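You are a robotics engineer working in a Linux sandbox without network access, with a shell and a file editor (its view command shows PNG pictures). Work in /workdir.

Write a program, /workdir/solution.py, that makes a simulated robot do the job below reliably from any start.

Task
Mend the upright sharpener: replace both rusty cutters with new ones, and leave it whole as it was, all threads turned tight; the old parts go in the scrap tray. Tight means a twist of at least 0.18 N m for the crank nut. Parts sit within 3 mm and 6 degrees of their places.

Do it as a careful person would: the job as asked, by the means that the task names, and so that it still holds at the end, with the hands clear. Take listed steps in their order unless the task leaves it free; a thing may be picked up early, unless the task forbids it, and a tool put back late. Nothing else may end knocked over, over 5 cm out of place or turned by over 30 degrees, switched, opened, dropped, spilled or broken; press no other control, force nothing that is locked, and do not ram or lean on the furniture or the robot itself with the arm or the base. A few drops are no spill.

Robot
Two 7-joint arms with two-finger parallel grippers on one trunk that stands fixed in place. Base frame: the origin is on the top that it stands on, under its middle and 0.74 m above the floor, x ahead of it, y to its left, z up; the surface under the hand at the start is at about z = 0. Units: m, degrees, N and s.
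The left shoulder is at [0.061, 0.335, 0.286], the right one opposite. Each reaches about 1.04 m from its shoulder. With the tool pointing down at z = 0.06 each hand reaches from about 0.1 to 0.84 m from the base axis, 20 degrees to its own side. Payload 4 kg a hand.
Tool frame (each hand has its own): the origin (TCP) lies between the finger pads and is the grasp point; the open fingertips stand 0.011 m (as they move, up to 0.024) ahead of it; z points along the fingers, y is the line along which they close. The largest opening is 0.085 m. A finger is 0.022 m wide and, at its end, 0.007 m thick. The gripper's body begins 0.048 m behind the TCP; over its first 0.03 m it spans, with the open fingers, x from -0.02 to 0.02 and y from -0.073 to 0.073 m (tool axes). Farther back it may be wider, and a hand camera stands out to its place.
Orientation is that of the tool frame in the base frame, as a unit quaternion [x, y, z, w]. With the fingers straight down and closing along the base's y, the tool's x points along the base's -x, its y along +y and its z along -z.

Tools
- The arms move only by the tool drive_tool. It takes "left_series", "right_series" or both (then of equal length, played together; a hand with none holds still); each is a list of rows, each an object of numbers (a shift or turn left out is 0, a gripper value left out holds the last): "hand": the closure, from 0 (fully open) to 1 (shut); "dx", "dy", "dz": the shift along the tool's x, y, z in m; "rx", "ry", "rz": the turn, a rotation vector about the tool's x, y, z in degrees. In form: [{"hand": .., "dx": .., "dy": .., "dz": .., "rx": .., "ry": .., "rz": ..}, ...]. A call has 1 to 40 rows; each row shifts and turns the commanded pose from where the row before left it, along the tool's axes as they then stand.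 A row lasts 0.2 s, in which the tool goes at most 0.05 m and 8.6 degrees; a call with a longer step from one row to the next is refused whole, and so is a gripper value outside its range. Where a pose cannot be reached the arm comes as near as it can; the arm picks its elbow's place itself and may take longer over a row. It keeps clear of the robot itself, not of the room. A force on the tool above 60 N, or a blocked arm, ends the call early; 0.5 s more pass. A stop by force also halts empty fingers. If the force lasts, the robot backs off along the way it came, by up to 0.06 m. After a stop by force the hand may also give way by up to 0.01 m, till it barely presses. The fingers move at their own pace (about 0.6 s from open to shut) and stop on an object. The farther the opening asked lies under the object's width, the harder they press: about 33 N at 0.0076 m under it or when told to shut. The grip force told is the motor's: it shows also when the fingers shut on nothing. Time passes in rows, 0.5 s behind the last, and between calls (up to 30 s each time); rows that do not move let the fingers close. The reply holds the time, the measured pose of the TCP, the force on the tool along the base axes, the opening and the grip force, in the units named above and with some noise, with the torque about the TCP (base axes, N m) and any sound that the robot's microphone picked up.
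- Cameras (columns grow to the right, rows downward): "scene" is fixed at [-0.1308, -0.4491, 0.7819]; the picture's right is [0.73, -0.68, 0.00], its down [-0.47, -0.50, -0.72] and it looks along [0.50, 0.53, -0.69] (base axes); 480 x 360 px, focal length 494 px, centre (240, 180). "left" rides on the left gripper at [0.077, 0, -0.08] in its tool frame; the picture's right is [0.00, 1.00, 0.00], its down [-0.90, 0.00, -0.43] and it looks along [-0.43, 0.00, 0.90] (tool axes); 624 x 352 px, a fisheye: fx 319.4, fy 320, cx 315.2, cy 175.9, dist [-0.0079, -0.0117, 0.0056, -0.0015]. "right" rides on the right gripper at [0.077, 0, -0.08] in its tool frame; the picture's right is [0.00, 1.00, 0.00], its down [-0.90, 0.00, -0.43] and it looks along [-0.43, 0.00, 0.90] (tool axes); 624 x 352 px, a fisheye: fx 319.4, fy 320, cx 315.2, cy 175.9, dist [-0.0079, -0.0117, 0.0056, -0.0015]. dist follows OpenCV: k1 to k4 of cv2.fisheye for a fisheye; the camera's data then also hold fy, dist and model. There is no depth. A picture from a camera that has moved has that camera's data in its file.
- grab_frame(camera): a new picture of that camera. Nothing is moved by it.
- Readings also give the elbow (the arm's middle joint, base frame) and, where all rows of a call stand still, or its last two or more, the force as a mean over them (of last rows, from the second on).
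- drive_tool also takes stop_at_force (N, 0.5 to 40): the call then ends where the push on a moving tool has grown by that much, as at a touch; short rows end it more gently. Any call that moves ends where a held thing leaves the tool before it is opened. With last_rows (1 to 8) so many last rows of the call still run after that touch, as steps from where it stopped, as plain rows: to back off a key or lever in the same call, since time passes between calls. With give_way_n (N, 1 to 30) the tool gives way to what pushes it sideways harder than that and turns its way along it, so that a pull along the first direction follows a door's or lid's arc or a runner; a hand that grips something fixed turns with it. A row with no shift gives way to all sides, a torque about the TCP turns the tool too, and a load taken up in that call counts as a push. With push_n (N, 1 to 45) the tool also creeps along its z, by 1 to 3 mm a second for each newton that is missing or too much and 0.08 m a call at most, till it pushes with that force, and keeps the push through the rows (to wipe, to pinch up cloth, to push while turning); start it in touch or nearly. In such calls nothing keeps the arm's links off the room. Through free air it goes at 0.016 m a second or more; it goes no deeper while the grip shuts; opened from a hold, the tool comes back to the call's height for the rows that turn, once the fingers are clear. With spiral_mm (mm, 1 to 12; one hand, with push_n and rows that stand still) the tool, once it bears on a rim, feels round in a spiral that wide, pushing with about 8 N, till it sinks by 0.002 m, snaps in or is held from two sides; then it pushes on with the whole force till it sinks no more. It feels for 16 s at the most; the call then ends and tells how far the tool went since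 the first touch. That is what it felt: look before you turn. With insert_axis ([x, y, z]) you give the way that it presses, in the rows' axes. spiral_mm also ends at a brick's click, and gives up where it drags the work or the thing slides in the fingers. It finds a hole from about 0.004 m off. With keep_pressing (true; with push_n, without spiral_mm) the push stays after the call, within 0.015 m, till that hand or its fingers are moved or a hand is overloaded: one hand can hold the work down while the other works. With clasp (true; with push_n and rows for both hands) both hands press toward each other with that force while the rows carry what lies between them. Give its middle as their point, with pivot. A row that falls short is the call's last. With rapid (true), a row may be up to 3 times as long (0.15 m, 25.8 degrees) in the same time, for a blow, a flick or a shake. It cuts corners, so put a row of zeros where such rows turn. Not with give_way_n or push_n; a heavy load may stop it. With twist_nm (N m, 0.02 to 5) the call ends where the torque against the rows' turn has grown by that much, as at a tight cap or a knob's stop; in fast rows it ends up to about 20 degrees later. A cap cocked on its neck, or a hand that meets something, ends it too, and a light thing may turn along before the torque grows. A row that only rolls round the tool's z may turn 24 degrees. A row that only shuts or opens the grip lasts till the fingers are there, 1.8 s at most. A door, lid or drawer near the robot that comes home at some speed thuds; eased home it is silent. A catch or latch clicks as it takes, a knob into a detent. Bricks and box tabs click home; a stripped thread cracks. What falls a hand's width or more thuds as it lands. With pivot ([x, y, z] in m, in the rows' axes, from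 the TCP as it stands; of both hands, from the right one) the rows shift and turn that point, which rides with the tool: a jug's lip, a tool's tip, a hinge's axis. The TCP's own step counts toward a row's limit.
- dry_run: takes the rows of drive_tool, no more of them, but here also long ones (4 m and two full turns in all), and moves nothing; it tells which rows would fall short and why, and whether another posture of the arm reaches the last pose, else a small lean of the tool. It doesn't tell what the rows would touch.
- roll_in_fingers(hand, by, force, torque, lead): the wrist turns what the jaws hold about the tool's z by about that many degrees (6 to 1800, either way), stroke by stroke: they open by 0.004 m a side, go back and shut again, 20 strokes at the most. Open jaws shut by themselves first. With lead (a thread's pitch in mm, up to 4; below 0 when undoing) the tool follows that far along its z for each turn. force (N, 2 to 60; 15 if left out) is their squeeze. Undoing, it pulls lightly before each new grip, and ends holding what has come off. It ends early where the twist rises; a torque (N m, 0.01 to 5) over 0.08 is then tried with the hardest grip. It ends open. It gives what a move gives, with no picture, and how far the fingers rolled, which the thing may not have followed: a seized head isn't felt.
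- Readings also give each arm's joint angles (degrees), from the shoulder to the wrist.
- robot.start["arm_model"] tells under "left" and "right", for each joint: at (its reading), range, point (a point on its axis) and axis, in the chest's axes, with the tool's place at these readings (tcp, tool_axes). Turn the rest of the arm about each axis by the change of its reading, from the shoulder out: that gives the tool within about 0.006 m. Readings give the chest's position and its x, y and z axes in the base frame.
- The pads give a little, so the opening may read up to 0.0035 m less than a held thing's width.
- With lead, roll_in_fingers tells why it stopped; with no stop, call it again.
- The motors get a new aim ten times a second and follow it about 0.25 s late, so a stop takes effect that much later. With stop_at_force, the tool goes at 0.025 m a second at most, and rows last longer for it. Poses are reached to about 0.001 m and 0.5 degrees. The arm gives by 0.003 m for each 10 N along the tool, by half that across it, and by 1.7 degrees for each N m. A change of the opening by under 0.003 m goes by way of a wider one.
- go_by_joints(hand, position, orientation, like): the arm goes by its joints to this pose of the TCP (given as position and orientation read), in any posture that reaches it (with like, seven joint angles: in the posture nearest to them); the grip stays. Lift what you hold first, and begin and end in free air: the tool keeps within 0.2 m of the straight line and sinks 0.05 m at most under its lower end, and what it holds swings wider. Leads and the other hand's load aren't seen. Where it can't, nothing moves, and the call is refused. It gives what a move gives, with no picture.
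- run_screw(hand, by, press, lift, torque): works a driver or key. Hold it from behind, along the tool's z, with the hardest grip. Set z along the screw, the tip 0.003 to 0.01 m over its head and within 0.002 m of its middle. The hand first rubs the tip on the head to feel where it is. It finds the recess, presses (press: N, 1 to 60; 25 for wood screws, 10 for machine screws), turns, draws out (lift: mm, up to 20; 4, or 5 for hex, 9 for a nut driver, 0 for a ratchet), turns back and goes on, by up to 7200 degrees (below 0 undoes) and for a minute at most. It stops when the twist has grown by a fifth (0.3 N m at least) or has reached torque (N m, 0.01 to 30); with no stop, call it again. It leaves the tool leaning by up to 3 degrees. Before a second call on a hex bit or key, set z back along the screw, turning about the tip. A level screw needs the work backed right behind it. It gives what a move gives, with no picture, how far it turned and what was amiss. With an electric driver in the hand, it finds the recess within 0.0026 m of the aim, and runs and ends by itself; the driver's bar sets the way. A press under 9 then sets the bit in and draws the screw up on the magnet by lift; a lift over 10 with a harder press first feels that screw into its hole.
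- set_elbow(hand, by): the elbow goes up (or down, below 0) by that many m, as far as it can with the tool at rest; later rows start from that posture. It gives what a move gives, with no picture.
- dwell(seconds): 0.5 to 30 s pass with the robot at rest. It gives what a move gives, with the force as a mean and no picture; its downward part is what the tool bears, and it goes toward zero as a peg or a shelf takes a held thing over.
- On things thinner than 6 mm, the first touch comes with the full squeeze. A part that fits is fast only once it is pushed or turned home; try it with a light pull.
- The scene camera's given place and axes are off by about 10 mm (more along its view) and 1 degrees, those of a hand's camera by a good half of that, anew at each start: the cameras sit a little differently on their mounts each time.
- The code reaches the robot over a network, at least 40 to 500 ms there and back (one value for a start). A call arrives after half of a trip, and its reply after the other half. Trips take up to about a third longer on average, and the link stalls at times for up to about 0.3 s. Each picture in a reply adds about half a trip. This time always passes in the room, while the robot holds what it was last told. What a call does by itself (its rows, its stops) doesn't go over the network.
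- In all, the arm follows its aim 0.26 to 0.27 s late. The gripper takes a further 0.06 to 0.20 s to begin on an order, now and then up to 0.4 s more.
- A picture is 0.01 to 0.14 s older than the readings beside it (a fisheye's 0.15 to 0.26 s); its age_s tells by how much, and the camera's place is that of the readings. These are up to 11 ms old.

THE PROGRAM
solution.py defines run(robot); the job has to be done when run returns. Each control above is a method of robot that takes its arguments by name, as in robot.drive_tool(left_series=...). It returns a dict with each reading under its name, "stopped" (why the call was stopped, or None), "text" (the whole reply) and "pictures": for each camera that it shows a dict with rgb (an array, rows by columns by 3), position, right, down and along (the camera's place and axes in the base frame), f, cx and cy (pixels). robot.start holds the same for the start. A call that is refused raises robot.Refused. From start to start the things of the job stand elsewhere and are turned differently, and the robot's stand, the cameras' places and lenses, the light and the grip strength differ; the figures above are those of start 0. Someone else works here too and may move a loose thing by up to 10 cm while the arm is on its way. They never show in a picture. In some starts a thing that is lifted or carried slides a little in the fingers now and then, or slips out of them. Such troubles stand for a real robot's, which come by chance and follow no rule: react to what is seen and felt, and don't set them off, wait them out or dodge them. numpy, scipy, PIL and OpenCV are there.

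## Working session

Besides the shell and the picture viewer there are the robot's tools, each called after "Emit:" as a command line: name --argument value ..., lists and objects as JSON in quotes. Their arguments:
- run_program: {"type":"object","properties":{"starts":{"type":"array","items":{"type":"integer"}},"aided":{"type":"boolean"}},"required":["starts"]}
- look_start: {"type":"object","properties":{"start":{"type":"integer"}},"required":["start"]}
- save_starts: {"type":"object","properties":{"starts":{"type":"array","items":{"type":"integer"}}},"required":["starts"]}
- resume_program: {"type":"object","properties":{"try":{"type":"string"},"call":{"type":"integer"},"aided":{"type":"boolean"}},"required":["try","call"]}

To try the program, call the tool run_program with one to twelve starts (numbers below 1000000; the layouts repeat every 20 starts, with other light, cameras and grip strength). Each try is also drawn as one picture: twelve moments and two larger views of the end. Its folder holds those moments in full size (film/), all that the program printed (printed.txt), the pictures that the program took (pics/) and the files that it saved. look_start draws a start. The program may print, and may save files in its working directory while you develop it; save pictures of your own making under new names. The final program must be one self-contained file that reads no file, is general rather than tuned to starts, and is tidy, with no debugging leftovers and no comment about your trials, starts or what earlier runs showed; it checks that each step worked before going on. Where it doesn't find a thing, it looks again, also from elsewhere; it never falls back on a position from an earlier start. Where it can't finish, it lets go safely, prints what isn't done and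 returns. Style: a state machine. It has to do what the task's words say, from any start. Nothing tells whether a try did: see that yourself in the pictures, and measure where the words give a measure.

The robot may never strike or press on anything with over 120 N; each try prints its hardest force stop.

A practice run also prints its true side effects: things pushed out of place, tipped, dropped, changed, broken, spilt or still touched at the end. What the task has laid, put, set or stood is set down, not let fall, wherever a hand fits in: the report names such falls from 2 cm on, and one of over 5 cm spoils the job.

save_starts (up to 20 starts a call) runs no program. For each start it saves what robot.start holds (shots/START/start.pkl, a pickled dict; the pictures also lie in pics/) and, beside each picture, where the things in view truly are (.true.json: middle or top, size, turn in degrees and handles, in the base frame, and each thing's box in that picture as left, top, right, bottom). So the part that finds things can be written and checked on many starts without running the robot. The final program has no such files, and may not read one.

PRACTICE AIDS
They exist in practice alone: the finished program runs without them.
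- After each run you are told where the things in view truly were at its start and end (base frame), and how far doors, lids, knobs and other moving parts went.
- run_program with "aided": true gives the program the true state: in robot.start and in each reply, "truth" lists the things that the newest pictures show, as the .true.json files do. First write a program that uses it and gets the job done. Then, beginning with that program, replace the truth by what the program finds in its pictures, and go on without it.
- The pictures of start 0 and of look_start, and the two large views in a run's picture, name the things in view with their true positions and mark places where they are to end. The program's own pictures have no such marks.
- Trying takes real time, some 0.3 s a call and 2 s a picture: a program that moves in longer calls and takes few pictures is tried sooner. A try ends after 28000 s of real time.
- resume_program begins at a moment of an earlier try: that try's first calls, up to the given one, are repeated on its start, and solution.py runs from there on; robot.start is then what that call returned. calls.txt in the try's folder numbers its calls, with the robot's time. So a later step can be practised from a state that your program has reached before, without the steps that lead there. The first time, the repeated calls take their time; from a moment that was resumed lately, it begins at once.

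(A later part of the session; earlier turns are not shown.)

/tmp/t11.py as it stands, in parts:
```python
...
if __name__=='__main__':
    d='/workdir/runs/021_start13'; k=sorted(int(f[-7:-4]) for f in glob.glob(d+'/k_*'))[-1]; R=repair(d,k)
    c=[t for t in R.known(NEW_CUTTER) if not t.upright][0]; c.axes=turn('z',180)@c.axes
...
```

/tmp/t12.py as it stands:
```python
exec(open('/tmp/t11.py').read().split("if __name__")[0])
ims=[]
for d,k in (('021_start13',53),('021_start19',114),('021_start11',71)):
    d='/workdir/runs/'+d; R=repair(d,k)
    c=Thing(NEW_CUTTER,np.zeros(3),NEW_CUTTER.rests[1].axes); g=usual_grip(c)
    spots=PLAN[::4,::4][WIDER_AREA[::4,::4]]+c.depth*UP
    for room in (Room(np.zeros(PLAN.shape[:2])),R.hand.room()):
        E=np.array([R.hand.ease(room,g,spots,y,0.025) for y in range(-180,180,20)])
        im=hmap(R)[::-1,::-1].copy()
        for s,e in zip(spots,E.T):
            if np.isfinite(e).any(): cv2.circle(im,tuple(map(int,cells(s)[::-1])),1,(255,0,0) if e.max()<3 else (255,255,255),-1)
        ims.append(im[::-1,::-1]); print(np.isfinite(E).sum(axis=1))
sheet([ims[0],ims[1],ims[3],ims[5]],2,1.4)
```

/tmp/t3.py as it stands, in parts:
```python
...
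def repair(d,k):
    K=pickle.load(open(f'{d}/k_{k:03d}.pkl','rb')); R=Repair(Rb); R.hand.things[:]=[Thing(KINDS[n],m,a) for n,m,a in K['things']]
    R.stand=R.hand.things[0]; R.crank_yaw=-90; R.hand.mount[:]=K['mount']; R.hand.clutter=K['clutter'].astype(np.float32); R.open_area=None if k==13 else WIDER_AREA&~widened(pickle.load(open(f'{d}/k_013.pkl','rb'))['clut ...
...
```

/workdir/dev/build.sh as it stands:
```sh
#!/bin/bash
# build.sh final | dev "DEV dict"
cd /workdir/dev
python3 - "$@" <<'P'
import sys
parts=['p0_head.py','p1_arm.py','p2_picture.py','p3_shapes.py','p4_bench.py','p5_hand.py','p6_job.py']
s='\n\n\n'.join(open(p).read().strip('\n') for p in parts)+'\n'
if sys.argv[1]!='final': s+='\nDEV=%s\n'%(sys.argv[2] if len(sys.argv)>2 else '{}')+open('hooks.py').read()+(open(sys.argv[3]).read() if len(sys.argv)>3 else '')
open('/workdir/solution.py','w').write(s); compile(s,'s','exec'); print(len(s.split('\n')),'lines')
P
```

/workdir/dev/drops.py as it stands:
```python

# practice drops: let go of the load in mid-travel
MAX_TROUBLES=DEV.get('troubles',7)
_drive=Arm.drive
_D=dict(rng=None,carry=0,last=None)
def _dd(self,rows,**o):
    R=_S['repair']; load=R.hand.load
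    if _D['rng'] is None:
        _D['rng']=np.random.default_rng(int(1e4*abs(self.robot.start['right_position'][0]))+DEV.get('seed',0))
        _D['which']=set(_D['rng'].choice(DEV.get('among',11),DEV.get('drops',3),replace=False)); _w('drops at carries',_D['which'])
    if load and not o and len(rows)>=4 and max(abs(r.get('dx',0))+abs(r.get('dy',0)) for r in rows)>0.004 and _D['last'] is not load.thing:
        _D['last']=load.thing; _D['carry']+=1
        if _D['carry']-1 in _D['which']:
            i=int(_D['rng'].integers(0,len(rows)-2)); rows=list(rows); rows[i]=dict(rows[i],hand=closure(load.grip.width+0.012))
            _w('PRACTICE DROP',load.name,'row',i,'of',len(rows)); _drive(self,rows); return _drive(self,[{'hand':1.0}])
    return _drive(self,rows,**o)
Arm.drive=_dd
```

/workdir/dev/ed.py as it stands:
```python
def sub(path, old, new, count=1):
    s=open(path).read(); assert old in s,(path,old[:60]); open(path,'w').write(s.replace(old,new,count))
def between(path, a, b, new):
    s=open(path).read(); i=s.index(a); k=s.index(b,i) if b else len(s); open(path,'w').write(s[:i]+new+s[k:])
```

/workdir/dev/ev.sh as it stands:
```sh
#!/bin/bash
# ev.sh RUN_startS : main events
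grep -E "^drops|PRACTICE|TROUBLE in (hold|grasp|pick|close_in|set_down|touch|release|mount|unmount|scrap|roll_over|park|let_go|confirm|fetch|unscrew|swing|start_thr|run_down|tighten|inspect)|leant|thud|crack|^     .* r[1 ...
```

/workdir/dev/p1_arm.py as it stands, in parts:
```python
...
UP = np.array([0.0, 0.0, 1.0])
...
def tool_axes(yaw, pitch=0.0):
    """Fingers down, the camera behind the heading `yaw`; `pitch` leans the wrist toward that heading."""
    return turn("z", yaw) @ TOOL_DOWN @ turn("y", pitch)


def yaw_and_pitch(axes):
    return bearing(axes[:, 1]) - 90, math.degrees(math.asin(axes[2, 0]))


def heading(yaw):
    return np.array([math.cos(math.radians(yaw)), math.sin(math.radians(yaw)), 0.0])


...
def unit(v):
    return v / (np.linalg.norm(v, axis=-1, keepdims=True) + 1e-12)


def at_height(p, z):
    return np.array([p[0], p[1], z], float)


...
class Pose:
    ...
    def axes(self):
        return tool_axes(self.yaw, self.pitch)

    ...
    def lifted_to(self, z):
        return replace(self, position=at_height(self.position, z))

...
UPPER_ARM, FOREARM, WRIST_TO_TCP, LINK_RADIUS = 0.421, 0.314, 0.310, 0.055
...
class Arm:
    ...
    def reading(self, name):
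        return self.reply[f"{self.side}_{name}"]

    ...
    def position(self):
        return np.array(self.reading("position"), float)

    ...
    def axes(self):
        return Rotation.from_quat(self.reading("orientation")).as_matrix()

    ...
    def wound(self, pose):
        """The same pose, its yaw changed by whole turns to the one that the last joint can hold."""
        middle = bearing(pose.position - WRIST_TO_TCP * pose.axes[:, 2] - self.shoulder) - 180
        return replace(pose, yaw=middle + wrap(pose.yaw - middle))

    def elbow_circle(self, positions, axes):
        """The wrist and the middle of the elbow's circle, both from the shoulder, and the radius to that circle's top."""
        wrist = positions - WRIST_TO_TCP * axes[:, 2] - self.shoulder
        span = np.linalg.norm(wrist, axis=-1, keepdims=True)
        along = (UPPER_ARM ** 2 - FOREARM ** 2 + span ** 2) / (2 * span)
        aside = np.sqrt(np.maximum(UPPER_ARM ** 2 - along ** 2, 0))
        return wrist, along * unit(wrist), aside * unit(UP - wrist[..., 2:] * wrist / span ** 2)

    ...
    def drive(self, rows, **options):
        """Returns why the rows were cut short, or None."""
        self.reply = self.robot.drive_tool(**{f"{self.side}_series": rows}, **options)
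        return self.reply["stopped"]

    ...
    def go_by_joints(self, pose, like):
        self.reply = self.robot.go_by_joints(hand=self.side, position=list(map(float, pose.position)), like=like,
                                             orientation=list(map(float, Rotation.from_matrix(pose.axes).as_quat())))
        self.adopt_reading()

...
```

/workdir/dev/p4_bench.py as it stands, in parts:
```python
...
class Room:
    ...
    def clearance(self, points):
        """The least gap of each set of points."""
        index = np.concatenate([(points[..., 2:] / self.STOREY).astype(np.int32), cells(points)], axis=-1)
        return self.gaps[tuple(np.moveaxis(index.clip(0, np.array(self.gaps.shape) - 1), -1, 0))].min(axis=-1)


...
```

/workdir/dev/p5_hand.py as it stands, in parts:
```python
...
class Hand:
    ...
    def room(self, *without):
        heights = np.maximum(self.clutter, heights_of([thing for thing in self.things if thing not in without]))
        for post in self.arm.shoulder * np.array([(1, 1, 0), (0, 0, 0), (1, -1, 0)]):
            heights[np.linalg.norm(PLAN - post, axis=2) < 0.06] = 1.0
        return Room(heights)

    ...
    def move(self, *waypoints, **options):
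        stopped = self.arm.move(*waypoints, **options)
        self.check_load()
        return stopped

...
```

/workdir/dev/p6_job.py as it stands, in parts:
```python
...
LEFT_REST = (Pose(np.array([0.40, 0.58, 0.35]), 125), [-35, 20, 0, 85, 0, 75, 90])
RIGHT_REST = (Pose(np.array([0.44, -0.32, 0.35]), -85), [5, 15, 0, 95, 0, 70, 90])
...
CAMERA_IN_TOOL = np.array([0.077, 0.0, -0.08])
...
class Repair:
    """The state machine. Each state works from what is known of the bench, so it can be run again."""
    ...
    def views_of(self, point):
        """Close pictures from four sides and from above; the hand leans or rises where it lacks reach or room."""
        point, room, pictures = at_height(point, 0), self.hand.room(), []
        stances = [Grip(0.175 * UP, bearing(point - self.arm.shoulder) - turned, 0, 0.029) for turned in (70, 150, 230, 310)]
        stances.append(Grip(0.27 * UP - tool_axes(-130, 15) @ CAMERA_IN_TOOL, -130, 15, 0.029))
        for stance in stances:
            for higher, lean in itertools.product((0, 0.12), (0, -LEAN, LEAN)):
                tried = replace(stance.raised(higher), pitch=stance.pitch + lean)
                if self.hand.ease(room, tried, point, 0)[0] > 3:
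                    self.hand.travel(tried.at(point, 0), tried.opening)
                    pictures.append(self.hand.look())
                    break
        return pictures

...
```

```bash
cat /tmp/bash_jobs.1000/655707b14fdd/stdout /tmp/bash_jobs.1000/655707b14fdd/stderr | cut -c1-230
```

```text
19 [(np.float64(0.17), 15)] 5  nut 0.20,-0.02; rank 0.20,0.08; sing 0.41,-0.11; tter 0.07,0.16 y0 e3.0; rank 0.49,-0.35 y-90 e3.0; sing 0.11,0.14 y0 e3.0;  nut 0.56,-0.34 y-90 e3.1 6.7
18 [(np.float64(0.17), -7.0)] 5  nut 0.41,0.12; rank 0.08,0.14; sing 0.37,-0.47; tter 0.50,-0.55 y-90 e3.1; rank 0.46,-0.54 y-90 e3.0; sing 0.50,-0.54 y-105 e3.1;  nut 0.50,-0.53 y-90 e3.0 5.1
13 [(np.float64(0.17), 15)] 5  nut 0.20,0.02; rank 0.40,-0.18; sing 0.08,0.14; tter 0.50,-0.58 y60 e3.1; rank 0.54,-0.61 y60 e3.0; sing 0.50,-0.55 y60 e3.1;  nut 0.13,0.22 y-30 e1.9 6.0
11 [(np.float64(0.17), -7.0)] 5  nut 0.37,-0.23; rank 0.12,0.12; sing 0.42,-0.32; tter 0.46,-0.61 y45 e3.0; rank 0.48,-0.66 y45 e3.0; sing 0.46,-0.61 y45 e3.0;  nut 0.54,-0.26 y-75 e3.0 4.9
5 [(np.float64(0.17), 15)] 5  nut 0.37,-0.12; rank 0.12,0.14; sing 0.40,-0.23; tter 0.58,-0.25 y-90 e3.1; rank 0.52,-0.23 y-90 e3.1; sing 0.58,-0.24 y-90 e3.1;  nut 0.58,-0.22 y-90 e3.1 5.2
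4 [(np.float64(0.17), 15)] 5  nut 0.37,0.14; rank 0.16,0.06; sing 0.14,0.17; tter 0.55,-0.46 y-90 e3.1; rank 0.49,-0.44 y-90 e3.1; sing 0.55,-0.44 y-90 e3.1;  nut 0.54,-0.43 y-90 e3.1 5.4
9 [(np.float64(0.17), -7.0)] 5  nut 0.28,0.07; rank 0.35,0.13; sing 0.24,0.16; tter 0.53,-0.62 y-120 e3.2; rank 0.48,-0.58 y-120 e3.2; sing 0.53,-0.60 y-105 e3.2;  nut 0.52,-0.59 y-105 e3.2 4.7
8 [(np.float64(0.17), -7.0)] 5  nut 0.38,-0.01; rank 0.17,-0.02; sing 0.49,0.02; tter 0.58,0.10 y135 e0.9; rank 0.65,0.11 y135 e0.5; sing 0.62,0.02 y135 e2.8;  nut 0.17,0.07 y-90 e-inf 4.3
7 [(np.float64(0.17), -7.0)] 5  nut 0.32,0.13; rank 0.12,0.12; sing 0.38,-0.41; tter 0.07,0.16 y15 e1.9; rank 0.07,0.10 y15 e2.9; sing 0.07,0.17 y15 e1.0;  nut 0.07,0.14 y15 e-0.0 4.2
6 [(np.float64(0.17), 15)] 5  nut 0.35,0.11; rank 0.37,-0.13; sing 0.08,0.14; tter 0.54,-0.41 y-90 e3.0; rank 0.49,-0.40 y-90 e3.1; sing 0.56,-0.41 y-90 e3.1;  nut 0.56,-0.38 y-90 e3.1 5.8
3 [(np.float64(0.17), 15)] 5  nut 0.20,-0.02; rank 0.41,0.05; sing 0.41,-0.20; tter 0.11,0.14 y0 e3.0; rank 0.10,0.10 y0 e3.0; sing 0.14,0.16 y-15 e3.0;  nut 0.10,0.14 y0 e3.0 5.2
2 [(np.float64(0.17), 15)] 5  nut 0.20,-0.01; rank 0.18,0.10; sing 0.43,-0.16; tter 0.60,-0.25 y-90 e3.1; rank 0.54,-0.24 y-90 e3.1; sing 0.61,-0.25 y-90 e3.2;  nut 0.60,-0.23 y-90 e3.1 4.2
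17 [(np.float64(0.17), -7.0)] 5  nut 0.41,-0.05; rank 0.47,0.02; sing 0.10,0.14; tter 0.61,0.05 y135 e3.3; rank 0.66,0.08 y135 e3.3; sing 0.61,0.05 y135 e3.3;  nut 0.32,-0.05 y-120 e-inf 3.9
16 [(np.float64(0.17), -7.0)] 5  nut 0.34,0.01; rank 0.38,-0.37; sing 0.49,-0.38; tter 0.54,-0.48 y-105 e3.1; rank 0.48,-0.49 y-105 e3.1; sing 0.52,-0.52 y-105 e3.1;  nut 0.52,-0.50 y-90 e3.1 3.8
15 [(np.float64(0.17), 15)] 5  nut 0.20,0.02; rank 0.42,-0.13; sing 0.10,0.14; tter 0.59,-0.37 y-90 e3.1; rank 0.53,-0.36 y-90 e3.1; sing 0.59,-0.37 y-90 e3.2;  nut 0.58,-0.35 y-90 e3.1 4.3
14 [(np.float64(0.17), 15)] 5  nut 0.20,0.02; rank 0.40,-0.18; sing 0.14,0.12; tter 0.54,-0.43 y-90 e3.1; rank 0.48,-0.42 y-90 e3.1; sing 0.58,-0.31 y-90 e3.1;  nut 0.54,-0.42 y-90 e3.1 4.3
10 [(np.float64(0.17), 15)] 5  nut 0.20,0.04; rank 0.18,0.14; sing 0.40,-0.06; tter 0.07,0.17 y0 e3.1; rank 0.10,0.11 y15 e3.1; sing 0.07,0.17 y0 e3.1;  nut 0.08,0.14 y15 e3.0 5.2
12 [(np.float64(0.17), 15)] 5  nut 0.20,-0.02; rank 0.20,0.08; sing 0.11,0.13; tter 0.61,-0.28 y-90 e3.2; rank 0.55,-0.25 y-90 e3.2; sing 0.62,-0.25 y-90 e3.2;  nut 0.62,-0.23 y-90 e3.2 3.6
1 [(np.float64(0.17), 15)] 5  nut 0.20,0.02; rank 0.25,0.11; sing 0.14,0.12; tter 0.53,-0.46 y-105 e3.0; rank 0.48,-0.43 y-105 e3.0; sing 0.55,-0.37 y-90 e3.1;  nut 0.53,-0.38 y-75 e3.0 3.7
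0 [(np.float64(0.17), 15)] 5  nut 0.40,0.11; rank 0.17,0.02; sing 0.14,0.13; tter 0.49,-0.56 y60 e3.0; rank 0.54,-0.60 y60 e3.0; sing 0.50,-0.55 y60 e3.1;  nut 0.34,0.20 y-60 e3.0 4.4
```

```bash
cd /workdir/dev && cat > /tmp/p.py <<'E'
exec(open('/workdir/dev/ed.py').read())
between('p1_arm.py','    def elbow_circle(self','    def drive(self','''    def posture(self, positions, axes):
        """Elbow and wrist, from the shoulder. The elbow stands high, but sinks to the side of a steep lean."""
        wrist = positions - WRIST_TO_TCP * axes[:, 2] - self.shoulder
        span = np.linalg.norm(wrist, axis=-1, keepdims=True)
        along = (UPPER_ARM ** 2 - FOREARM ** 2 + span ** 2) / (2 * span)
        outward = unit(UP - wrist[..., 2:] * wrist / span ** 2)
        if yaw_and_pitch(axes)[1] > 45:
            outward = np.cross(outward, unit(wrist))
            outward *= -np.sign(outward @ axes[:, 2:])
        return along * unit(wrist) + np.sqrt(np.maximum(UPPER_ARM ** 2 - along ** 2, 0)) * outward, wrist

    def strain(self, positions, axes):
        """How awkward these poses are: 0 at ease, 1 close to a joint's limit."""
        elbow, wrist = self.posture(positions, axes)
        span = np.linalg.norm(wrist, axis=-1)
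        x, y, z = np.moveaxis(unit(wrist - elbow) @ axes, -1, 0)
        measures = ((span, 0.62, 0.71), (span, 0.33, 0.265), ((elbow[..., :2] * unit(wrist[..., :2])).sum(axis=-1), 0.08, 0.01),
                    (np.degrees(np.arccos(z)), 90, 110), (np.degrees(np.abs(np.arctan2(y, x))), 100, 150))
        return np.max([np.maximum((value - easy) / (limit - easy), 0) for value, easy, limit in measures], axis=0)

    def links(self, positions, axes):
        """Points along the upper arm and the forearm, for each position."""
        elbow, wrist = self.posture(positions, axes)
        return self.shoulder + np.hstack([np.linspace(elbow / 2, elbow, 5, axis=1), np.linspace(elbow, wrist, 7, axis=1)])

''')
between('p5_hand.py','        gap = room.clearance(pose.position[:, None]','        return np.where(','''        gap = np.minimum(room.clearance(pose.position[:, None] + points @ pose.axes.T),
                         room.clearance(self.arm.links(pose.position, pose.axes) - LINK_RADIUS * UP) - LINK_RADIUS)
''')
E
python3 /tmp/p.py; cat > /tmp/t15.py <<'E'
exec(open('/tmp/t11.py').read().split("if __name__")[0])
R=repair('/workdir/runs/021_start13',13); A=R.arm
for p,y in (((.57,-.31,.025),-93),((.38,.03,.025),-9),((.18,.2,.025),-5),((.48,.19,.025),-172)):
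    print(A.links(np.array([p]),tool_axes(y,55))[0,4],A.strain(np.array(p),tool_axes(y,55)))
for D in (.3,.35,.4,.45,.5,.55,.6,.65):
    print(D,' '.join('%4.1f'%A.strain(A.shoulder*(1,1,0)+(D,0,.025),tool_axes(y,55)) for y in range(-180,180,15)))
for p in ((.28,-.17),(.28,-.12),(.28,-.07),(.33,-.17),(.33,.08)):
    print(p,[round(float(A.strain(at_height(p,.27)-tool_axes(y,15)@CAMERA_IN_TOOL,tool_axes(y,15))),1) for y in (-130,-110,-90,-70,-50)])
E
python3 /tmp/t15.py; sed -i "s/(('021_start13',53),('021_start19',114),('021_start11',71))/(('019_start7',13),('019_start8',13),('021_start11',71))/" /tmp/t12.py; python3 /tmp/t12.py
```

```text
[ 0.2716 -0.6914  0.2338] 0.0
[ 0.4705 -0.2775  0.237 ] 0.6985184540868452
[ 0.4236 -0.1342  0.2364] 0.2294488863764464
[-0.0707  0.0644  0.2325] 0.0
0.3  3.6  3.2  2.4  1.5  0.6  0.0  0.0  0.0  0.0  0.3  0.7  1.1  2.3  1.1  0.7  0.3  0.0  0.0  0.0  0.0  0.6  1.5  2.4  3.2
0.35  3.1  2.8  2.0  1.1  0.1  0.0  0.0  0.0  0.0  0.5  1.0  1.4  2.4  1.4  1.0  0.5  0.0  0.0  0.0  0.0  0.1  1.1  2.0  2.8
0.4  2.5  2.2  1.5  0.5  0.0  0.0  0.0  0.0  0.1  0.7  1.2  1.7  2.4  1.7  1.2  0.7  0.1  0.0  0.0  0.0  0.0  0.5  1.5  2.2
0.45  1.8  1.5  0.8  0.0  0.0  0.0  0.0  0.0  0.3  1.0  1.6  2.0  2.4  2.0  1.6  1.0  0.3  0.0  0.0  0.0  0.0  0.0  0.8  1.5
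0.5  1.1  0.8  0.2  0.0  0.0  0.0  0.0  0.0  0.7  1.4  2.2  2.4  2.4  2.4  2.2  1.4  0.7  0.0  0.0  0.0  0.0  0.0  0.2  0.8
0.55  0.3  0.1  0.0  0.0  0.0  0.0  0.0  0.5  1.1  2.0  2.2  2.4  2.5  2.4  2.2  2.0  1.1  0.5  0.0  0.0  0.0  0.0  0.0  0.1
0.6  0.0  0.0  0.0  0.0  0.0  0.0  0.4  1.0  1.6  2.0  2.4  2.6  2.6  2.6  2.4  2.0  1.6  1.0  0.4  0.0  0.0  0.0  0.0  0.0
0.65  0.0  0.0  0.0  0.0  0.0  0.2  0.9  1.6  2.1  2.6  2.9  3.1  3.2  3.1  2.9  2.6  2.1  1.6  0.9  0.2  0.0  0.0  0.0  0.0
(0.28, -0.17) [2.0, 1.5, 0.9, 0.3, 0.6]
(0.28, -0.12) [1.6, 1.3, 0.7, 0.2, 0.4]
(0.28, -0.07) [1.1, 0.9, 0.5, 0.0, 0.3]
(0.33, -0.17) [1.3, 0.8, 0.3, 0.3, 0.6]
(0.33, 0.08) [0.0, 0.0, 0.0, 0.0, 0.0]
[3215 3645 3881 4019 3928 3505 2915 2382 1831 1437 1265 1302 1497 1864 2185 2407 2585 2811]
[ 56 145 242 163  68   4   2  57  59  72 135 135 133 164 183 163  72  53]
[3215 3645 3881 4019 3928 3505 2915 2382 1831 1437 1265 1302 1497 1864 2185 2407 2585 2811]
[211 343 368 342 286 183 143 141  48  38  64  74  74  72  24  31  47  41]
[3215 3645 3881 4019 3928 3505 2915 2382 1831 1437 1265 1302 1497 1864 2185 2407 2585 2811]
[109 158 249 156 113 108 145 245 359 392 520 518 418 340 295 268 231 180]
```

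View /tmp/m.png

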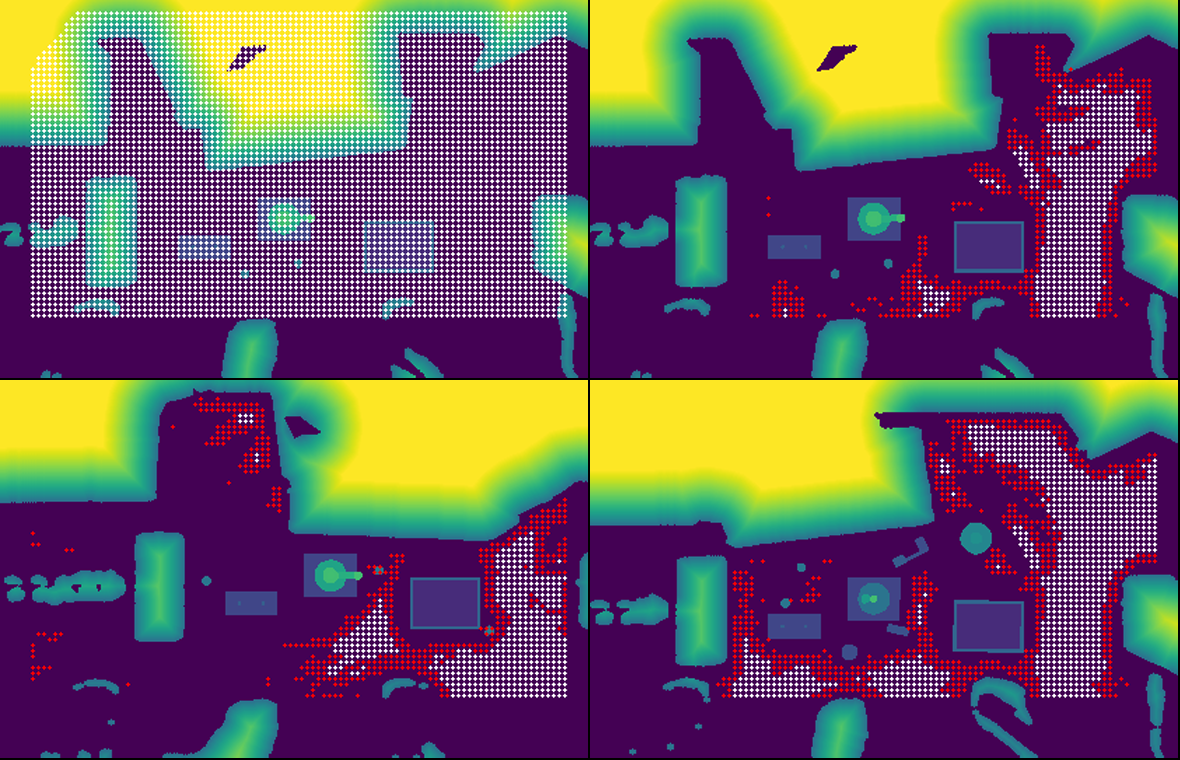

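```bash
cd /workdir/dev && cat > x1.py <<'E'

def run(robot):
    R=Repair(robot); A=R.arm; H=R.hand
    for arm,(pose,posture) in ((R.left,LEFT_REST),(A,RIGHT_REST)): arm.go_by_joints(pose,posture)
    for D,b in ((.33,-20),(.42,-10),(.52,0),(.60,0),(.36,65),(.5,72)):
        for rel in (-140,-120,-100,-80,-60,60,80,100,120,140):
            p=A.shoulder*(1,1,0)+D*heading(b)+.19*UP; y=b+180+rel
            g=Pose(p,y,55); s=A.strain(p,g.axes)
            if s>1 or (A.links(p[None],g.axes)[0,:,0]>.56).any(): continue
            a=A.move(A.aim.lifted_to(.3),A.wound(Pose(p+.1*UP,y,0)),A.wound(Pose(p,y,0))); b_=A.move(A.wound(g))
            e,w=A.posture(p,g.axes); x,yy,z=unit(w-e)@g.axes
            print(D,b,rel,'s%.1f'%s,'j6 %.0f'%math.degrees(math.acos(z)),np.round(e+A.shoulder,2),np.round(A.reading('elbow'),2),[round(j) for j in A.reading('joint angles')],(a or '')[:20],(b_ or '')[:30],'LEANT' if 'leant' in A.reply['text'] else '',file=_log,flush=True)
            A.move(A.wound(Pose(p,y,0)))
E
./build.sh dev "{}" x1.py
```

```text
1664 lines
```

Emit:
run_program --starts '[19]' --aided true

```text
start 19: the program ran to its end; ended at 275 s after 107 calls; force stops 0; side effects: none; picture: runs/022_start19/film.png
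truly, at the start (base frame, m): new cutter middle [0.175, 0.223, 0.021], turned 38.0 degrees; new cutter middle [0.411, 0.134, 0.021], turned 54.0 degrees; bell housing middle [0.33, 0.03, 0.068], turned -90.0 degrees; crank middle [0.33, 0.003, 0.118], turned -90.0 degrees; crank nut middle [0.33, 0.03, 0.123], turned -90.0 degrees; scrap tray top [0.27, -0.215, 0.004], turned -90.0 degrees; eraser plug middle [0.389, 0.373, 0.019], turned -90.0 degrees; cutter board middle [0.27, 0.2, 0.012], turned -90.0 degrees; eraser plug middle [0.347, 0.373, 0.019], turned -90.0 degrees; leaflet middle [0.594, -0.027, 0.133], turned -84.0 degrees; eraser plug middle [0.305, 0.373, 0.019], turned -90.0 degrees; ferrule middle [0.389, 0.417, 0.017], turned -90.0 degrees; ferrule middle [0.347, 0.417, 0.017], turned -90.0 degrees; eraser plug middle [0.263, 0.373, 0.019], turned -90.0 degrees; tip board middle [0.305, 0.395, 0.006], turned -90.0 degrees; ferrule middle [0.305, 0.417, 0.017], turned -90.0 degrees
truly, at the end (base frame, m): new cutter middle [0.175, 0.223, 0.021], turned 38.0 degrees; new cutter middle [0.411, 0.134, 0.021], turned 54.0 degrees; bell housing middle [0.33, 0.03, 0.068], turned -90.0 degrees; crank middle [0.33, 0.003, 0.118], turned -90.0 degrees; crank nut middle [0.33, 0.03, 0.123], turned -90.0 degrees; scrap tray top [0.27, -0.215, 0.004], turned -90.0 degrees; cutter board middle [0.27, 0.2, 0.012], turned -90.0 degrees; eraser plug middle [0.221, 0.373, 0.019], turned -90.0 degrees; eraser plug middle [0.263, 0.373, 0.019], turned -90.0 degrees; eraser plug middle [0.305, 0.373, 0.019], turned -90.0 degrees; eraser plug middle [0.347, 0.373, 0.019], turned -90.0 degrees; leaflet middle [0.589, 0.62, 0.133], turned -90.0 degrees; ferrule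 middle [0.221, 0.417, 0.017], turned -90.0 degrees; tip board middle [0.305, 0.395, 0.006], turned -90.0 degrees; ferrule middle [0.263, 0.417, 0.017], turned -90.0 degrees; eraser plug middle [0.389, 0.373, 0.019], turned -90.0 degrees
```

```bash
cat /workdir/runs/022_start19/log.txt | sed 's/  */ /g' | cut -c1-140
```

```text
0.33 -20 -100 s0.0 j6 77 [0.29 0.01 0.34] [ 0.29 -0.17 0.6 ] [35, 41, 33, 106, 24, 74, -137] 
0.33 -20 -80 s0.0 j6 59 [0.22 0.05 0.35] [ 0.23 -0.14 0.62] [49, 37, 41, 120, 33, 58, -134] 
0.33 -20 -60 s0.3 j6 42 [0.16 0.07 0.36] [ 0.17 -0.11 0.63] [65, 35, 54, 135, 47, 39, -136] 
0.33 -20 60 s0.3 j6 42 [-0.12 -0.71 0.36] [ 0.11 -0.52 0.66] [-74, 27, -8, 132, -59, 60, 156] 
0.33 -20 80 s0.0 j6 59 [-0.06 -0.73 0.35] [ 0.16 -0.53 0.64] [-62, 33, -1, 117, -46, 73, 154] 
0.33 -20 100 s0.0 j6 77 [ 0.02 -0.75 0.34] [ 0.22 -0.54 0.62] [-51, 38, 5, 104, -38, 86, 156] 
0.33 -20 120 s0.2 j6 93 [ 0.11 -0.75 0.34] [ 0.27 -0.53 0.59] [-43, 43, 5, 92, -29, 95, 160] 
0.33 -20 140 s0.9 j6 108 [ 0.19 -0.73 0.34] [ 0.3 -0.53 0.57] [-38, 48, -1, 82, -18, 102, 162] 
0.42 -10 -100 s0.0 j6 82 [0.3 0.01 0.34] [ 0.32 -0.15 0.56] [36, 48, 32, 89, 24, 78, -129] 
0.42 -10 -80 s0.0 j6 62 [0.23 0.04 0.34] [ 0.26 -0.14 0.6 ] [45, 41, 33, 106, 36, 62, -130] 
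0.42 -10 -60 s0.0 j6 43 [0.18 0.06 0.35] [ 0.19 -0.09 0.6 ] [62, 40, 53, 122, 43, 36, -124] 
0.42 -10 60 s0.0 j6 43 [ 0.03 -0.75 0.35] [ 0.1 -0.61 0.6 ] [-81, 43, -49, 119, -41, 38, 125] 
0.42 -10 80 s0.0 j6 62 [ 0.09 -0.75 0.34] [ 0.18 -0.59 0.59] [-65, 43, -31, 103, -35, 63, 130] 
0.42 -10 100 s0.0 j6 82 [ 0.17 -0.74 0.34] [ 0.23 -0.6 0.57] [-56, 49, -29, 87, -24, 80, 131] 
0.42 -10 120 s0.5 j6 101 [ 0.25 -0.71 0.34] [ 0.3 -0.58 0.52] [-45, 55, -26, 71, -17, 97, 136] 
0.52 0 -80 s0.0 j6 67 [0.25 0.04 0.34] [ 0.28 -0.08 0.55] [50, 51, 42, 87, 26, 63, -114] 
0.52 0 -60 s0.0 j6 47 [0.19 0.06 0.34] [ 0.22 -0.07 0.58] [60, 46, 49, 106, 37, 38, -112] 
0.52 0 60 s0.0 j6 47 [ 0.19 -0.73 0.34] [ 0.21 -0.61 0.56] [-60, 49, -49, 103, -32, 38, 111] 
0.52 0 80 s0.0 j6 67 [ 0.25 -0.71 0.34] [ 0.27 -0.6 0.54] [-50, 54, -41, 84, -24, 64, 113] 
0.6 0 -60 s0.0 j6 50 [0.26 0.03 0.34] [ 0.27 -0.07 0.54] [52, 52, 49, 91, 27, 41, -100] 
0.6 0 60 s0.0 j6 50 [ 0.26 -0.7 0.34] [ 0.27 -0.6 0.53] [-51, 54, -46, 88, -28, 42, 102] 
0.36 65 -120 s0.3 j6 96 [-0.18 0.01 0.34] [-0.02 -0.03 0.57] [106, 48, 29, 88, 16, 89, -139] 
0.36 65 -100 s0.0 j6 78 [-0.25 -0.05 0.34] [-0.03 -0.07 0.6 ] [111, 41, 22, 101, 29, 78, -141] 
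0.36 65 -80 s0.0 j6 60 [-0.29 -0.12 0.35] [-0.06 -0.13 0.64] [122, 33, 28, 116, 38, 61, -136] out of reach 
0.36 65 -60 s0.0 j6 42 [-0.32 -0.17 0.36] [-0.09 -0.19 0.65] [138, 29, 43, 130, 50, 43, -135] out of reach 
0.36 65 60 s0.0 j6 42 [ 0.43 -0.52 0.36] [ 0.28 -0.35 0.64] [-3, 32, -32, 128, -54, 49, 145] 
0.36 65 80 s0.0 j6 60 [ 0.46 -0.47 0.35] [ 0.3 -0.29 0.63] [11, 36, -22, 114, -40, 66, 142] 
0.36 65 100 s0.0 j6 78 [ 0.47 -0.39 0.34] [ 0.31 -0.22 0.61] [24, 41, -14, 100, -32, 80, 145] 
0.36 65 120 s0.3 j6 96 [ 0.48 -0.3 0.34] [ 0.32 -0.17 0.58] [33, 46, -12, 87, -23, 93, 149] 
0.5 72 -100 s0.0 j6 88 [-0.19 0. 0.34] [-0.01 -0. 0.54] [103, 52, 12, 72, 35, 89, -132] 
0.5 72 -80 s0.0 j6 66 [-0.25 -0.05 0.34] [-0.01 -0.05 0.59] [104, 44, 6, 91, 49, 75, -134] 
0.5 72 -60 s0.0 j6 46 [-0.28 -0.1 0.34] [-0.01 -0.09 0.63] [108, 36, 8, 109, 64, 58, -137] 
0.5 72 60 s0.0 j6 46 [ 0.48 -0.35 0.34] [ 0.44 -0.34 0.48] [0, 63, -73, 107, 9, 31, 75] 
0.5 72 80 s0.0 j6 66 [ 0.47 -0.29 0.34] [ 0.44 -0.28 0.46] [9, 67, -70, 89, 5, 57, 90] 
0.5 72 100 s0.0 j6 88 [ 0.46 -0.21 0.34] [ 0.43 -0.2 0.44] [21, 70, -66, 70, 6, 81, 101] 
```

```bash
cd /workdir/dev && sed -i 's/tool_axes(-130, 15) @ CAMERA_IN_TOOL, -130, 15/tool_axes(-50, 15) @ CAMERA_IN_TOOL, -50, 15/' p6_job.py && ./build.sh dev "dict(save=1,drops=2,seed=1,troubles=6)" drops.py
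```

```text
1668 lines
```

Emit:
run_program --starts '[17,2,9,8,7,14]' --aided true

```text
start 17: the program ran to its end; ended at 666 s after 289 calls; force stops 0; side effects: none; picture: runs/023_start17/film.png
truly, at the start (base frame, m): new cutter middle [0.266, 0.025, 0.009], turned -74.0 degrees; new cutter middle [0.341, 0.03, 0.021], turned 120.0 degrees; bell housing middle [0.33, -0.17, 0.068], turned -90.0 degrees; crank middle [0.33, -0.197, 0.118], turned -90.0 degrees; crank nut middle [0.33, -0.17, 0.123], turned -90.0 degrees; scrap tray top [0.218, -0.184, 0.004], turned -95.0 degrees; leaflet middle [0.551, -0.298, 0.133], turned -98.0 degrees; eraser plug middle [0.389, 0.173, 0.019], turned -90.0 degrees; eraser plug middle [0.347, 0.173, 0.019], turned -90.0 degrees; ferrule middle [0.389, 0.217, 0.017], turned -90.0 degrees; eraser plug middle [0.305, 0.173, 0.019], turned -90.0 degrees; ferrule middle [0.347, 0.217, 0.017], turned -90.0 degrees; cutter board middle [0.223, 0.004, 0.012], turned -79.0 degrees
truly, at the end (base frame, m): new cutter middle [0.266, 0.025, 0.009], turned -74.0 degrees; new cutter middle [0.341, 0.03, 0.021], turned 120.0 degrees; bell housing middle [0.528, 0.024, 0.034], turned 171.0 degrees; crank middle [0.433, -0.04, 0.016], turned -89.0 degrees; crank nut middle [0.366, -0.093, 0.008], turned 104.0 degrees; rusty cutter middle [0.33, -0.153, 0.061], turned -90.0 degrees; rusty cutter middle [0.33, -0.188, 0.061], turned -90.0 degrees; scrap tray top [0.218, -0.184, 0.004], turned -95.0 degrees; leaflet middle [0.551, -0.298, 0.133], turned -98.0 degrees; scrap tray middle [0.218, -0.184, 0.015], turned -95.0 degrees; jumbo pencil block middle [0.305, 0.64, 0.016], turned -90.0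 degrees; leaflet middle [0.589, 0.42, 0.133], turned -90.0 degrees; cutter board middle [0.223, 0.004, 0.012], turned -79.0 degrees
Trouble while finding the sharpener: the sharpener's screws and nut are not made out
Trouble while finding the sharpener: the sharpener's screws and nut are not made out
Trouble while finding the sharpener: the sharpener's screws and nut are not made out
Trouble while taking off the crank nut: the crank nut slipped from the fingers
Trouble while taking off the bell housing: the rusty cutter is not seen in its seat
Trouble while taking off the bell housing: the rusty cutter is not seen in its seat
Trouble while taking off the bell housing: the rusty cutter is not seen in its seat
Not done: taking off the bell housing; putting the rusty cutters in the scrap tray; fitting the new cutters; fitting the bell housing; fitting the crank; fitting and tightening the crank nut; the last check
clock 665 real 1234 calls 289 troubles 7

start 2: the program ran to its end; ended at 1430 s after 584 calls; force stops 0; side effects: none; picture: runs/023_start2/film.png
truly, at the start (base frame, m): new cutter middle [0.183, 0.246, 0.021], turned 118.0 degrees; new cutter middle [0.354, -0.048, 0.009], turned 4.0 degrees; bell housing middle [0.33, 0.03, 0.068], turned -90.0 degrees; crank middle [0.33, 0.003, 0.118], turned -90.0 degrees; crank nut middle [0.33, 0.03, 0.123], turned -90.0 degrees; scrap tray top [0.27, -0.215, 0.004], turned -90.0 degrees; leaflet middle [0.578, 0.084, 0.133], turned -79.0 degrees; scrap tray middle [0.27, -0.215, 0.015], turned -90.0 degrees; cutter board middle [0.27, 0.2, 0.012], turned -90.0 degrees; eraser plug middle [0.347, 0.373, 0.019], turned -90.0 degrees; eraser plug middle [0.389, 0.373, 0.019], turned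 -90.0 degrees; eraser plug middle [0.305, 0.373, 0.019], turned -90.0 degrees; eraser plug middle [0.263, 0.373, 0.019], turned -90.0 degrees
truly, at the end (base frame, m): new cutter middle [0.33, 0.048, 0.061], turned -72.0 degrees; new cutter middle [0.33, 0.012, 0.061], turned -1.0 degrees; bell housing middle [0.33, 0.03, 0.068], turned -90.0 degrees; crank middle [0.33, 0.003, 0.117], turned -91.0 degrees; crank nut middle [0.33, 0.03, 0.123], turned 50.0 degrees; rusty cutter middle [0.296, -0.179, 0.025], turned -150.0 degrees; rusty cutter middle [0.294, -0.25, 0.013], turned -44.0 degrees; scrap tray top [0.272, -0.216, 0.004], turned -89.0 degrees; scrap tray middle [0.272, -0.216, 0.015], turned -89.0 degrees; leaflet middle [0.589, 0.62, 0.133], turned -90.0 degrees; ferrule middle [0.389, 0.417, 0.017], turned -90.0 degrees; ferrule middle [0.347, 0.417, 0.017], turned -90.0 degrees; jumbo pencil middle [0.389, 0.84, 0.077], turned -40.0 degrees; jumbo pencil middle [0.347, 0.84, 0.077], turned -90.0 degrees; ferrule middle [0.305, 0.417, 0.017], turned -90.0 degrees; jumbo pencil middle [0.305, 0.84, 0.077], turned 10.0 degrees
Trouble while putting the rusty cutters in the scrap tray: the rusty cutter slipped from the fingers
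Trouble while fitting the new cutters: the new cutter slipped from the fingers
Trouble while fitting and tightening the crank nut: the crank nut is not seen where it was
The sharpener is mended.
clock 1430 real 2307 calls 584 troubles 3

start 9: the program ran to its end; ended at 325 s after 206 calls; force stops 0; side effects: none; picture: runs/023_start9/film.png
truly, at the start (base frame, m): new cutter middle [0.18, -0.097, 0.021], turned 76.0 degrees; new cutter middle [0.173, 0.006, 0.009], turned 3.0 degrees; bell housing middle [0.28, -0.07, 0.068], turned -90.0 degrees; crank middle [0.28, -0.097, 0.118], turned -90.0 degrees; crank nut middle [0.28, -0.07, 0.123], turned -90.0 degrees; scrap tray top [0.22, -0.315, 0.004], turned -90.0 degrees; leaflet middle [0.475, -0.164, 0.133], turned -84.0 degrees; eraser plug middle [0.339, 0.273, 0.019], turned -90.0 degrees; scrap tray middle [0.22, -0.315, 0.015], turned -90.0 degrees
truly, at the end (base frame, m): new cutter middle [0.18, -0.097, 0.021], turned 76.0 degrees; new cutter middle [0.173, 0.006, 0.009], turned 3.0 degrees; bell housing middle [0.28, -0.07, 0.068], turned -90.0 degrees; crank middle [0.28, -0.097, 0.118], turned -90.0 degrees; crank nut middle [0.28, -0.07, 0.123], turned -90.0 degrees; scrap tray top [0.22, -0.315, 0.004], turned -90.0 degrees; leaflet middle [0.475, -0.164, 0.133], turned -84.0 degrees; scrap tray middle [0.22, -0.315, 0.015], turned -90.0 degrees; leaflet middle [0.539, 0.52, 0.133], turned -90.0 degrees; ferrule middle [0.339, 0.317, 0.017], turned -90.0 degrees; ferrule middle [0.297, 0.317, 0.017], turned -90.0 degrees; cutter board middle [0.147, 0.08, 0.012], turned -84.0 degrees; ferrule middle [0.255, 0.317, 0.017], turned -90.0 degrees
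Trouble while finding the sharpener: the sharpener's screws and nut are not made out
Trouble while finding the sharpener: the sharpener's screws and nut are not made out
Trouble while finding the sharpener: the sharpener's screws and nut are not made out
Trouble while finding the sharpener: the sharpener's screws and nut are not made out
Trouble while finding the sharpener: the sharpener's screws and nut are not made out
Trouble while finding the sharpener: the sharpener's screws and nut are not made out
Trouble while finding the sharpener: the sharpener's screws and nut are not made out
Not done: finding the sharpener; taking off the crank nut; taking off the crank; taking off the bell housing; putting the rusty cutters in the scrap tray; fitting the new cutters; fitting the bell housing; fitting the crank; fitting and tightening the crank nut; the last check
clock 325 real 554 calls 206 troubles 7

start 8: the program ran to its end; ended at 756 s after 306 calls; force stops 0; side effects: none; picture: runs/023_start8/film.png
truly, at the start (base frame, m): new cutter middle [0.318, 0.096, 0.021], turned -136.0 degrees; new cutter middle [0.34, -0.273, 0.021], turned 105.0 degrees; bell housing middle [0.33, -0.17, 0.068], turned -90.0 degrees; crank middle [0.33, -0.197, 0.118], turned -90.0 degrees; crank nut middle [0.33, -0.17, 0.123], turned -90.0 degrees; scrap tray top [0.27, -0.415, 0.004], turned -90.0 degrees; leaflet middle [0.512, -0.299, 0.133], turned -92.0 degrees; eraser plug middle [0.389, 0.173, 0.019], turned -90.0 degrees; eraser plug middle [0.347, 0.173, 0.019], turned -90.0 degrees; cutter board middle [0.27, 0.0, 0.012], turned -90.0 degrees; ferrule middle [0.389, 0.217, 0.017], turned -90.0 degrees; scrap tray middle [0.27, -0.415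, 0.015], turned -90.0 degrees; eraser plug middle [0.305, 0.173, 0.019], turned -90.0 degrees; ferrule middle [0.347, 0.217, 0.017], turned -90.0 degrees
truly, at the end (base frame, m): new cutter middle [0.318, 0.096, 0.021], turned -136.0 degrees; new cutter middle [0.34, -0.273, 0.021], turned 105.0 degrees; bell housing middle [0.506, 0.107, 0.034], turned 172.0 degrees; crank middle [0.495, -0.028, 0.016], turned -85.0 degrees; crank nut middle [0.383, -0.012, 0.008], turned 7.0 degrees; rusty cutter middle [0.33, -0.153, 0.061], turned -90.0 degrees; rusty cutter middle [0.33, -0.188, 0.061], turned -90.0 degrees; scrap tray top [0.27, -0.415, 0.004], turned -90.0 degrees; leaflet middle [0.528, -0.292, 0.133], turned -96.0 degrees; jumbo pencil middle [0.389, 0.64, 0.077], turned -40.0 degrees; eraser plug middle [0.389, 0.173, 0.019], turned -90.0 degrees; cutter board middle [0.27, 0.0, 0.012], turned -90.0 degrees; eraser plug middle [0.347, 0.173, 0.019], turned -90.0 degrees; ferrule middle [0.389, 0.217, 0.017], turned -90.0 degrees; eraser plug middle [0.305, 0.173, 0.019], turned -90.0 degrees; jumbo pencil block middle [0.305, 0.64, 0.016], turned -90.0 degrees
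Trouble while finding the sharpener: the sharpener's screws and nut are not made out
Trouble while finding the sharpener: the sharpener's screws and nut are not made out
Trouble while finding the sharpener: the sharpener's screws and nut are not made out
Trouble while taking off the bell housing: the rusty cutter is not seen in its seat
Trouble while taking off the bell housing: the rusty cutter is not seen in its seat
Trouble while taking off the bell housing: the rusty cutter is not seen in its seat
Trouble while taking off the bell housing: the rusty cutter is not seen in its seat
Not done: taking off the bell housing; putting the rusty cutters in the scrap tray; fitting the new cutters; fitting the bell housing; fitting the crank; fitting and tightening the crank nut; the last check
clock 756 real 1442 calls 306 troubles 7

start 7: the program ran to its end; ended at 300 s after 205 calls; force stops 0; side effects: none; picture: runs/023_start7/film.png
truly, at the start (base frame, m): new cutter middle [0.162, 0.013, 0.021], turned 47.0 degrees; new cutter middle [0.184, -0.101, 0.021], turned 41.0 degrees; bell housing middle [0.28, -0.07, 0.068], turned -90.0 degrees; crank middle [0.28, -0.097, 0.118], turned -90.0 degrees; crank nut middle [0.28, -0.07, 0.123], turned -90.0 degrees; scrap tray top [0.22, -0.315, 0.004], turned -90.0 degrees; leaflet middle [0.504, -0.106, 0.133], turned -83.0 degrees; scrap tray middle [0.22, -0.315, 0.015], turned -90.0 degrees
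truly, at the end (base frame, m): new cutter middle [0.162, 0.013, 0.021], turned 47.0 degrees; new cutter middle [0.184, -0.101, 0.021], turned 41.0 degrees; bell housing middle [0.28, -0.07, 0.068], turned -90.0 degrees; crank middle [0.28, -0.097, 0.118], turned -90.0 degrees; crank nut middle [0.28, -0.07, 0.123], turned -90.0 degrees; scrap tray top [0.22, -0.315, 0.004], turned -90.0 degrees; scrap tray middle [0.22, -0.315, 0.015], turned -90.0 degrees; leaflet middle [0.504, -0.106, 0.133], turned -83.0 degrees; leaflet middle [0.539, 0.52, 0.133], turned -90.0 degrees; ferrule middle [0.339, 0.317, 0.017], turned -90.0 degrees; ferrule middle [0.297, 0.317, 0.017], turned -90.0 degrees; cutter board middle [0.22, 0.1, 0.012], turned -90.0 degrees; ferrule middle [0.255, 0.317, 0.017], turned -90.0 degrees
Trouble while finding the sharpener: the sharpener's screws and nut are not made out
Trouble while finding the sharpener: the sharpener's screws and nut are not made out
Trouble while finding the sharpener: the sharpener's screws and nut are not made out
Trouble while finding the sharpener: the sharpener's screws and nut are not made out
Trouble while finding the sharpener: the sharpener's screws and nut are not made out
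Trouble while finding the sharpener: the sharpener's screws and nut are not made out
Trouble while finding the sharpener: the sharpener's screws and nut are not made out
Not done: finding the sharpener; taking off the crank nut; taking off the crank; taking off the bell housing; putting the rusty cutters in the scrap tray; fitting the new cutters; fitting the bell housing; fitting the crank; fitting and tightening the crank nut; the last check
clock 300 real 550 calls 205 troubles 7

start 14: the program ran to its end; ended at 588 s after 299 calls; force stops 0; side effects: none; picture: runs/023_start14/film.png
truly, at the start (base frame, m): new cutter middle [0.296, 0.061, 0.009], turned -175.0 degrees; new cutter middle [0.356, 0.18, 0.021], turned -165.0 degrees; bell housing middle [0.33, -0.02, 0.068], turned -90.0 degrees; crank middle [0.33, -0.047, 0.118], turned -90.0 degrees; crank nut middle [0.33, -0.02, 0.123], turned -90.0 degrees; scrap tray top [0.27, -0.265, 0.004], turned -90.0 degrees; scrap tray middle [0.27, -0.265, 0.015], turned -90.0 degrees; leaflet middle [0.566, 0.018, 0.133], turned -73.0 degrees; cutter board middle [0.27, 0.15, 0.012], turned -90.0 degrees
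truly, at the end (base frame, m): new cutter middle [0.296, 0.061, 0.009], turned -175.0 degrees; new cutter middle [0.356, 0.18, 0.021], turned -165.0 degrees; bell housing middle [0.376, -0.465, 0.034], turned -79.0 degrees; crank middle [0.528, -0.352, 0.016], turned -90.0 degrees; crank nut middle [0.168, 0.084, 0.008], turned 83.0 degrees; rusty cutter middle [0.33, -0.003, 0.061], turned -90.0 degrees; rusty cutter middle [0.33, -0.038, 0.061], turned -90.0 degrees; scrap tray top [0.27, -0.265, 0.004], turned -90.0 degrees; cutter board middle [0.27, 0.15, 0.012], turned -90.0 degrees; leaflet middle [0.568, 0.02, 0.133], turned -72.0 degrees; scrap tray middle [0.27, -0.265, 0.015], turned -90.0 degrees; leaflet middle [0.589, 0.57, 0.133], turned -90.0 degrees; jumbo pencil middle [0.389, 0.79, 0.077], turned -40.0 degrees; jumbo pencil middle [0.347, 0.79, 0.077], turned -90.0 degrees; jumbo pencil middle [0.305, 0.79, 0.077], turned 10.0 degrees; jumbo pencil middle [0.263, 0.79, 0.077], turned -15.0 degrees
Trouble while finding the sharpener: the sharpener's screws and nut are not made out
Trouble while taking off the bell housing: the bell housing slipped from the fingers
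Trouble while taking off the bell housing: the rusty cutter is not seen in its seat
Trouble while taking off the bell housing: the rusty cutter is not seen in its seat
Trouble while taking off the bell housing: the rusty cutter is not seen in its seat
Trouble while taking off the bell housing: the rusty cutter is not seen in its seat
Trouble while taking off the bell housing: the rusty cutter is not seen in its seat
Not done: taking off the bell housing; putting the rusty cutters in the scrap tray; fitting the new cutters; fitting the bell housing; fitting the crank; fitting and tightening the crank nut; the last check
clock 588 real 1113 calls 299 troubles 7
```

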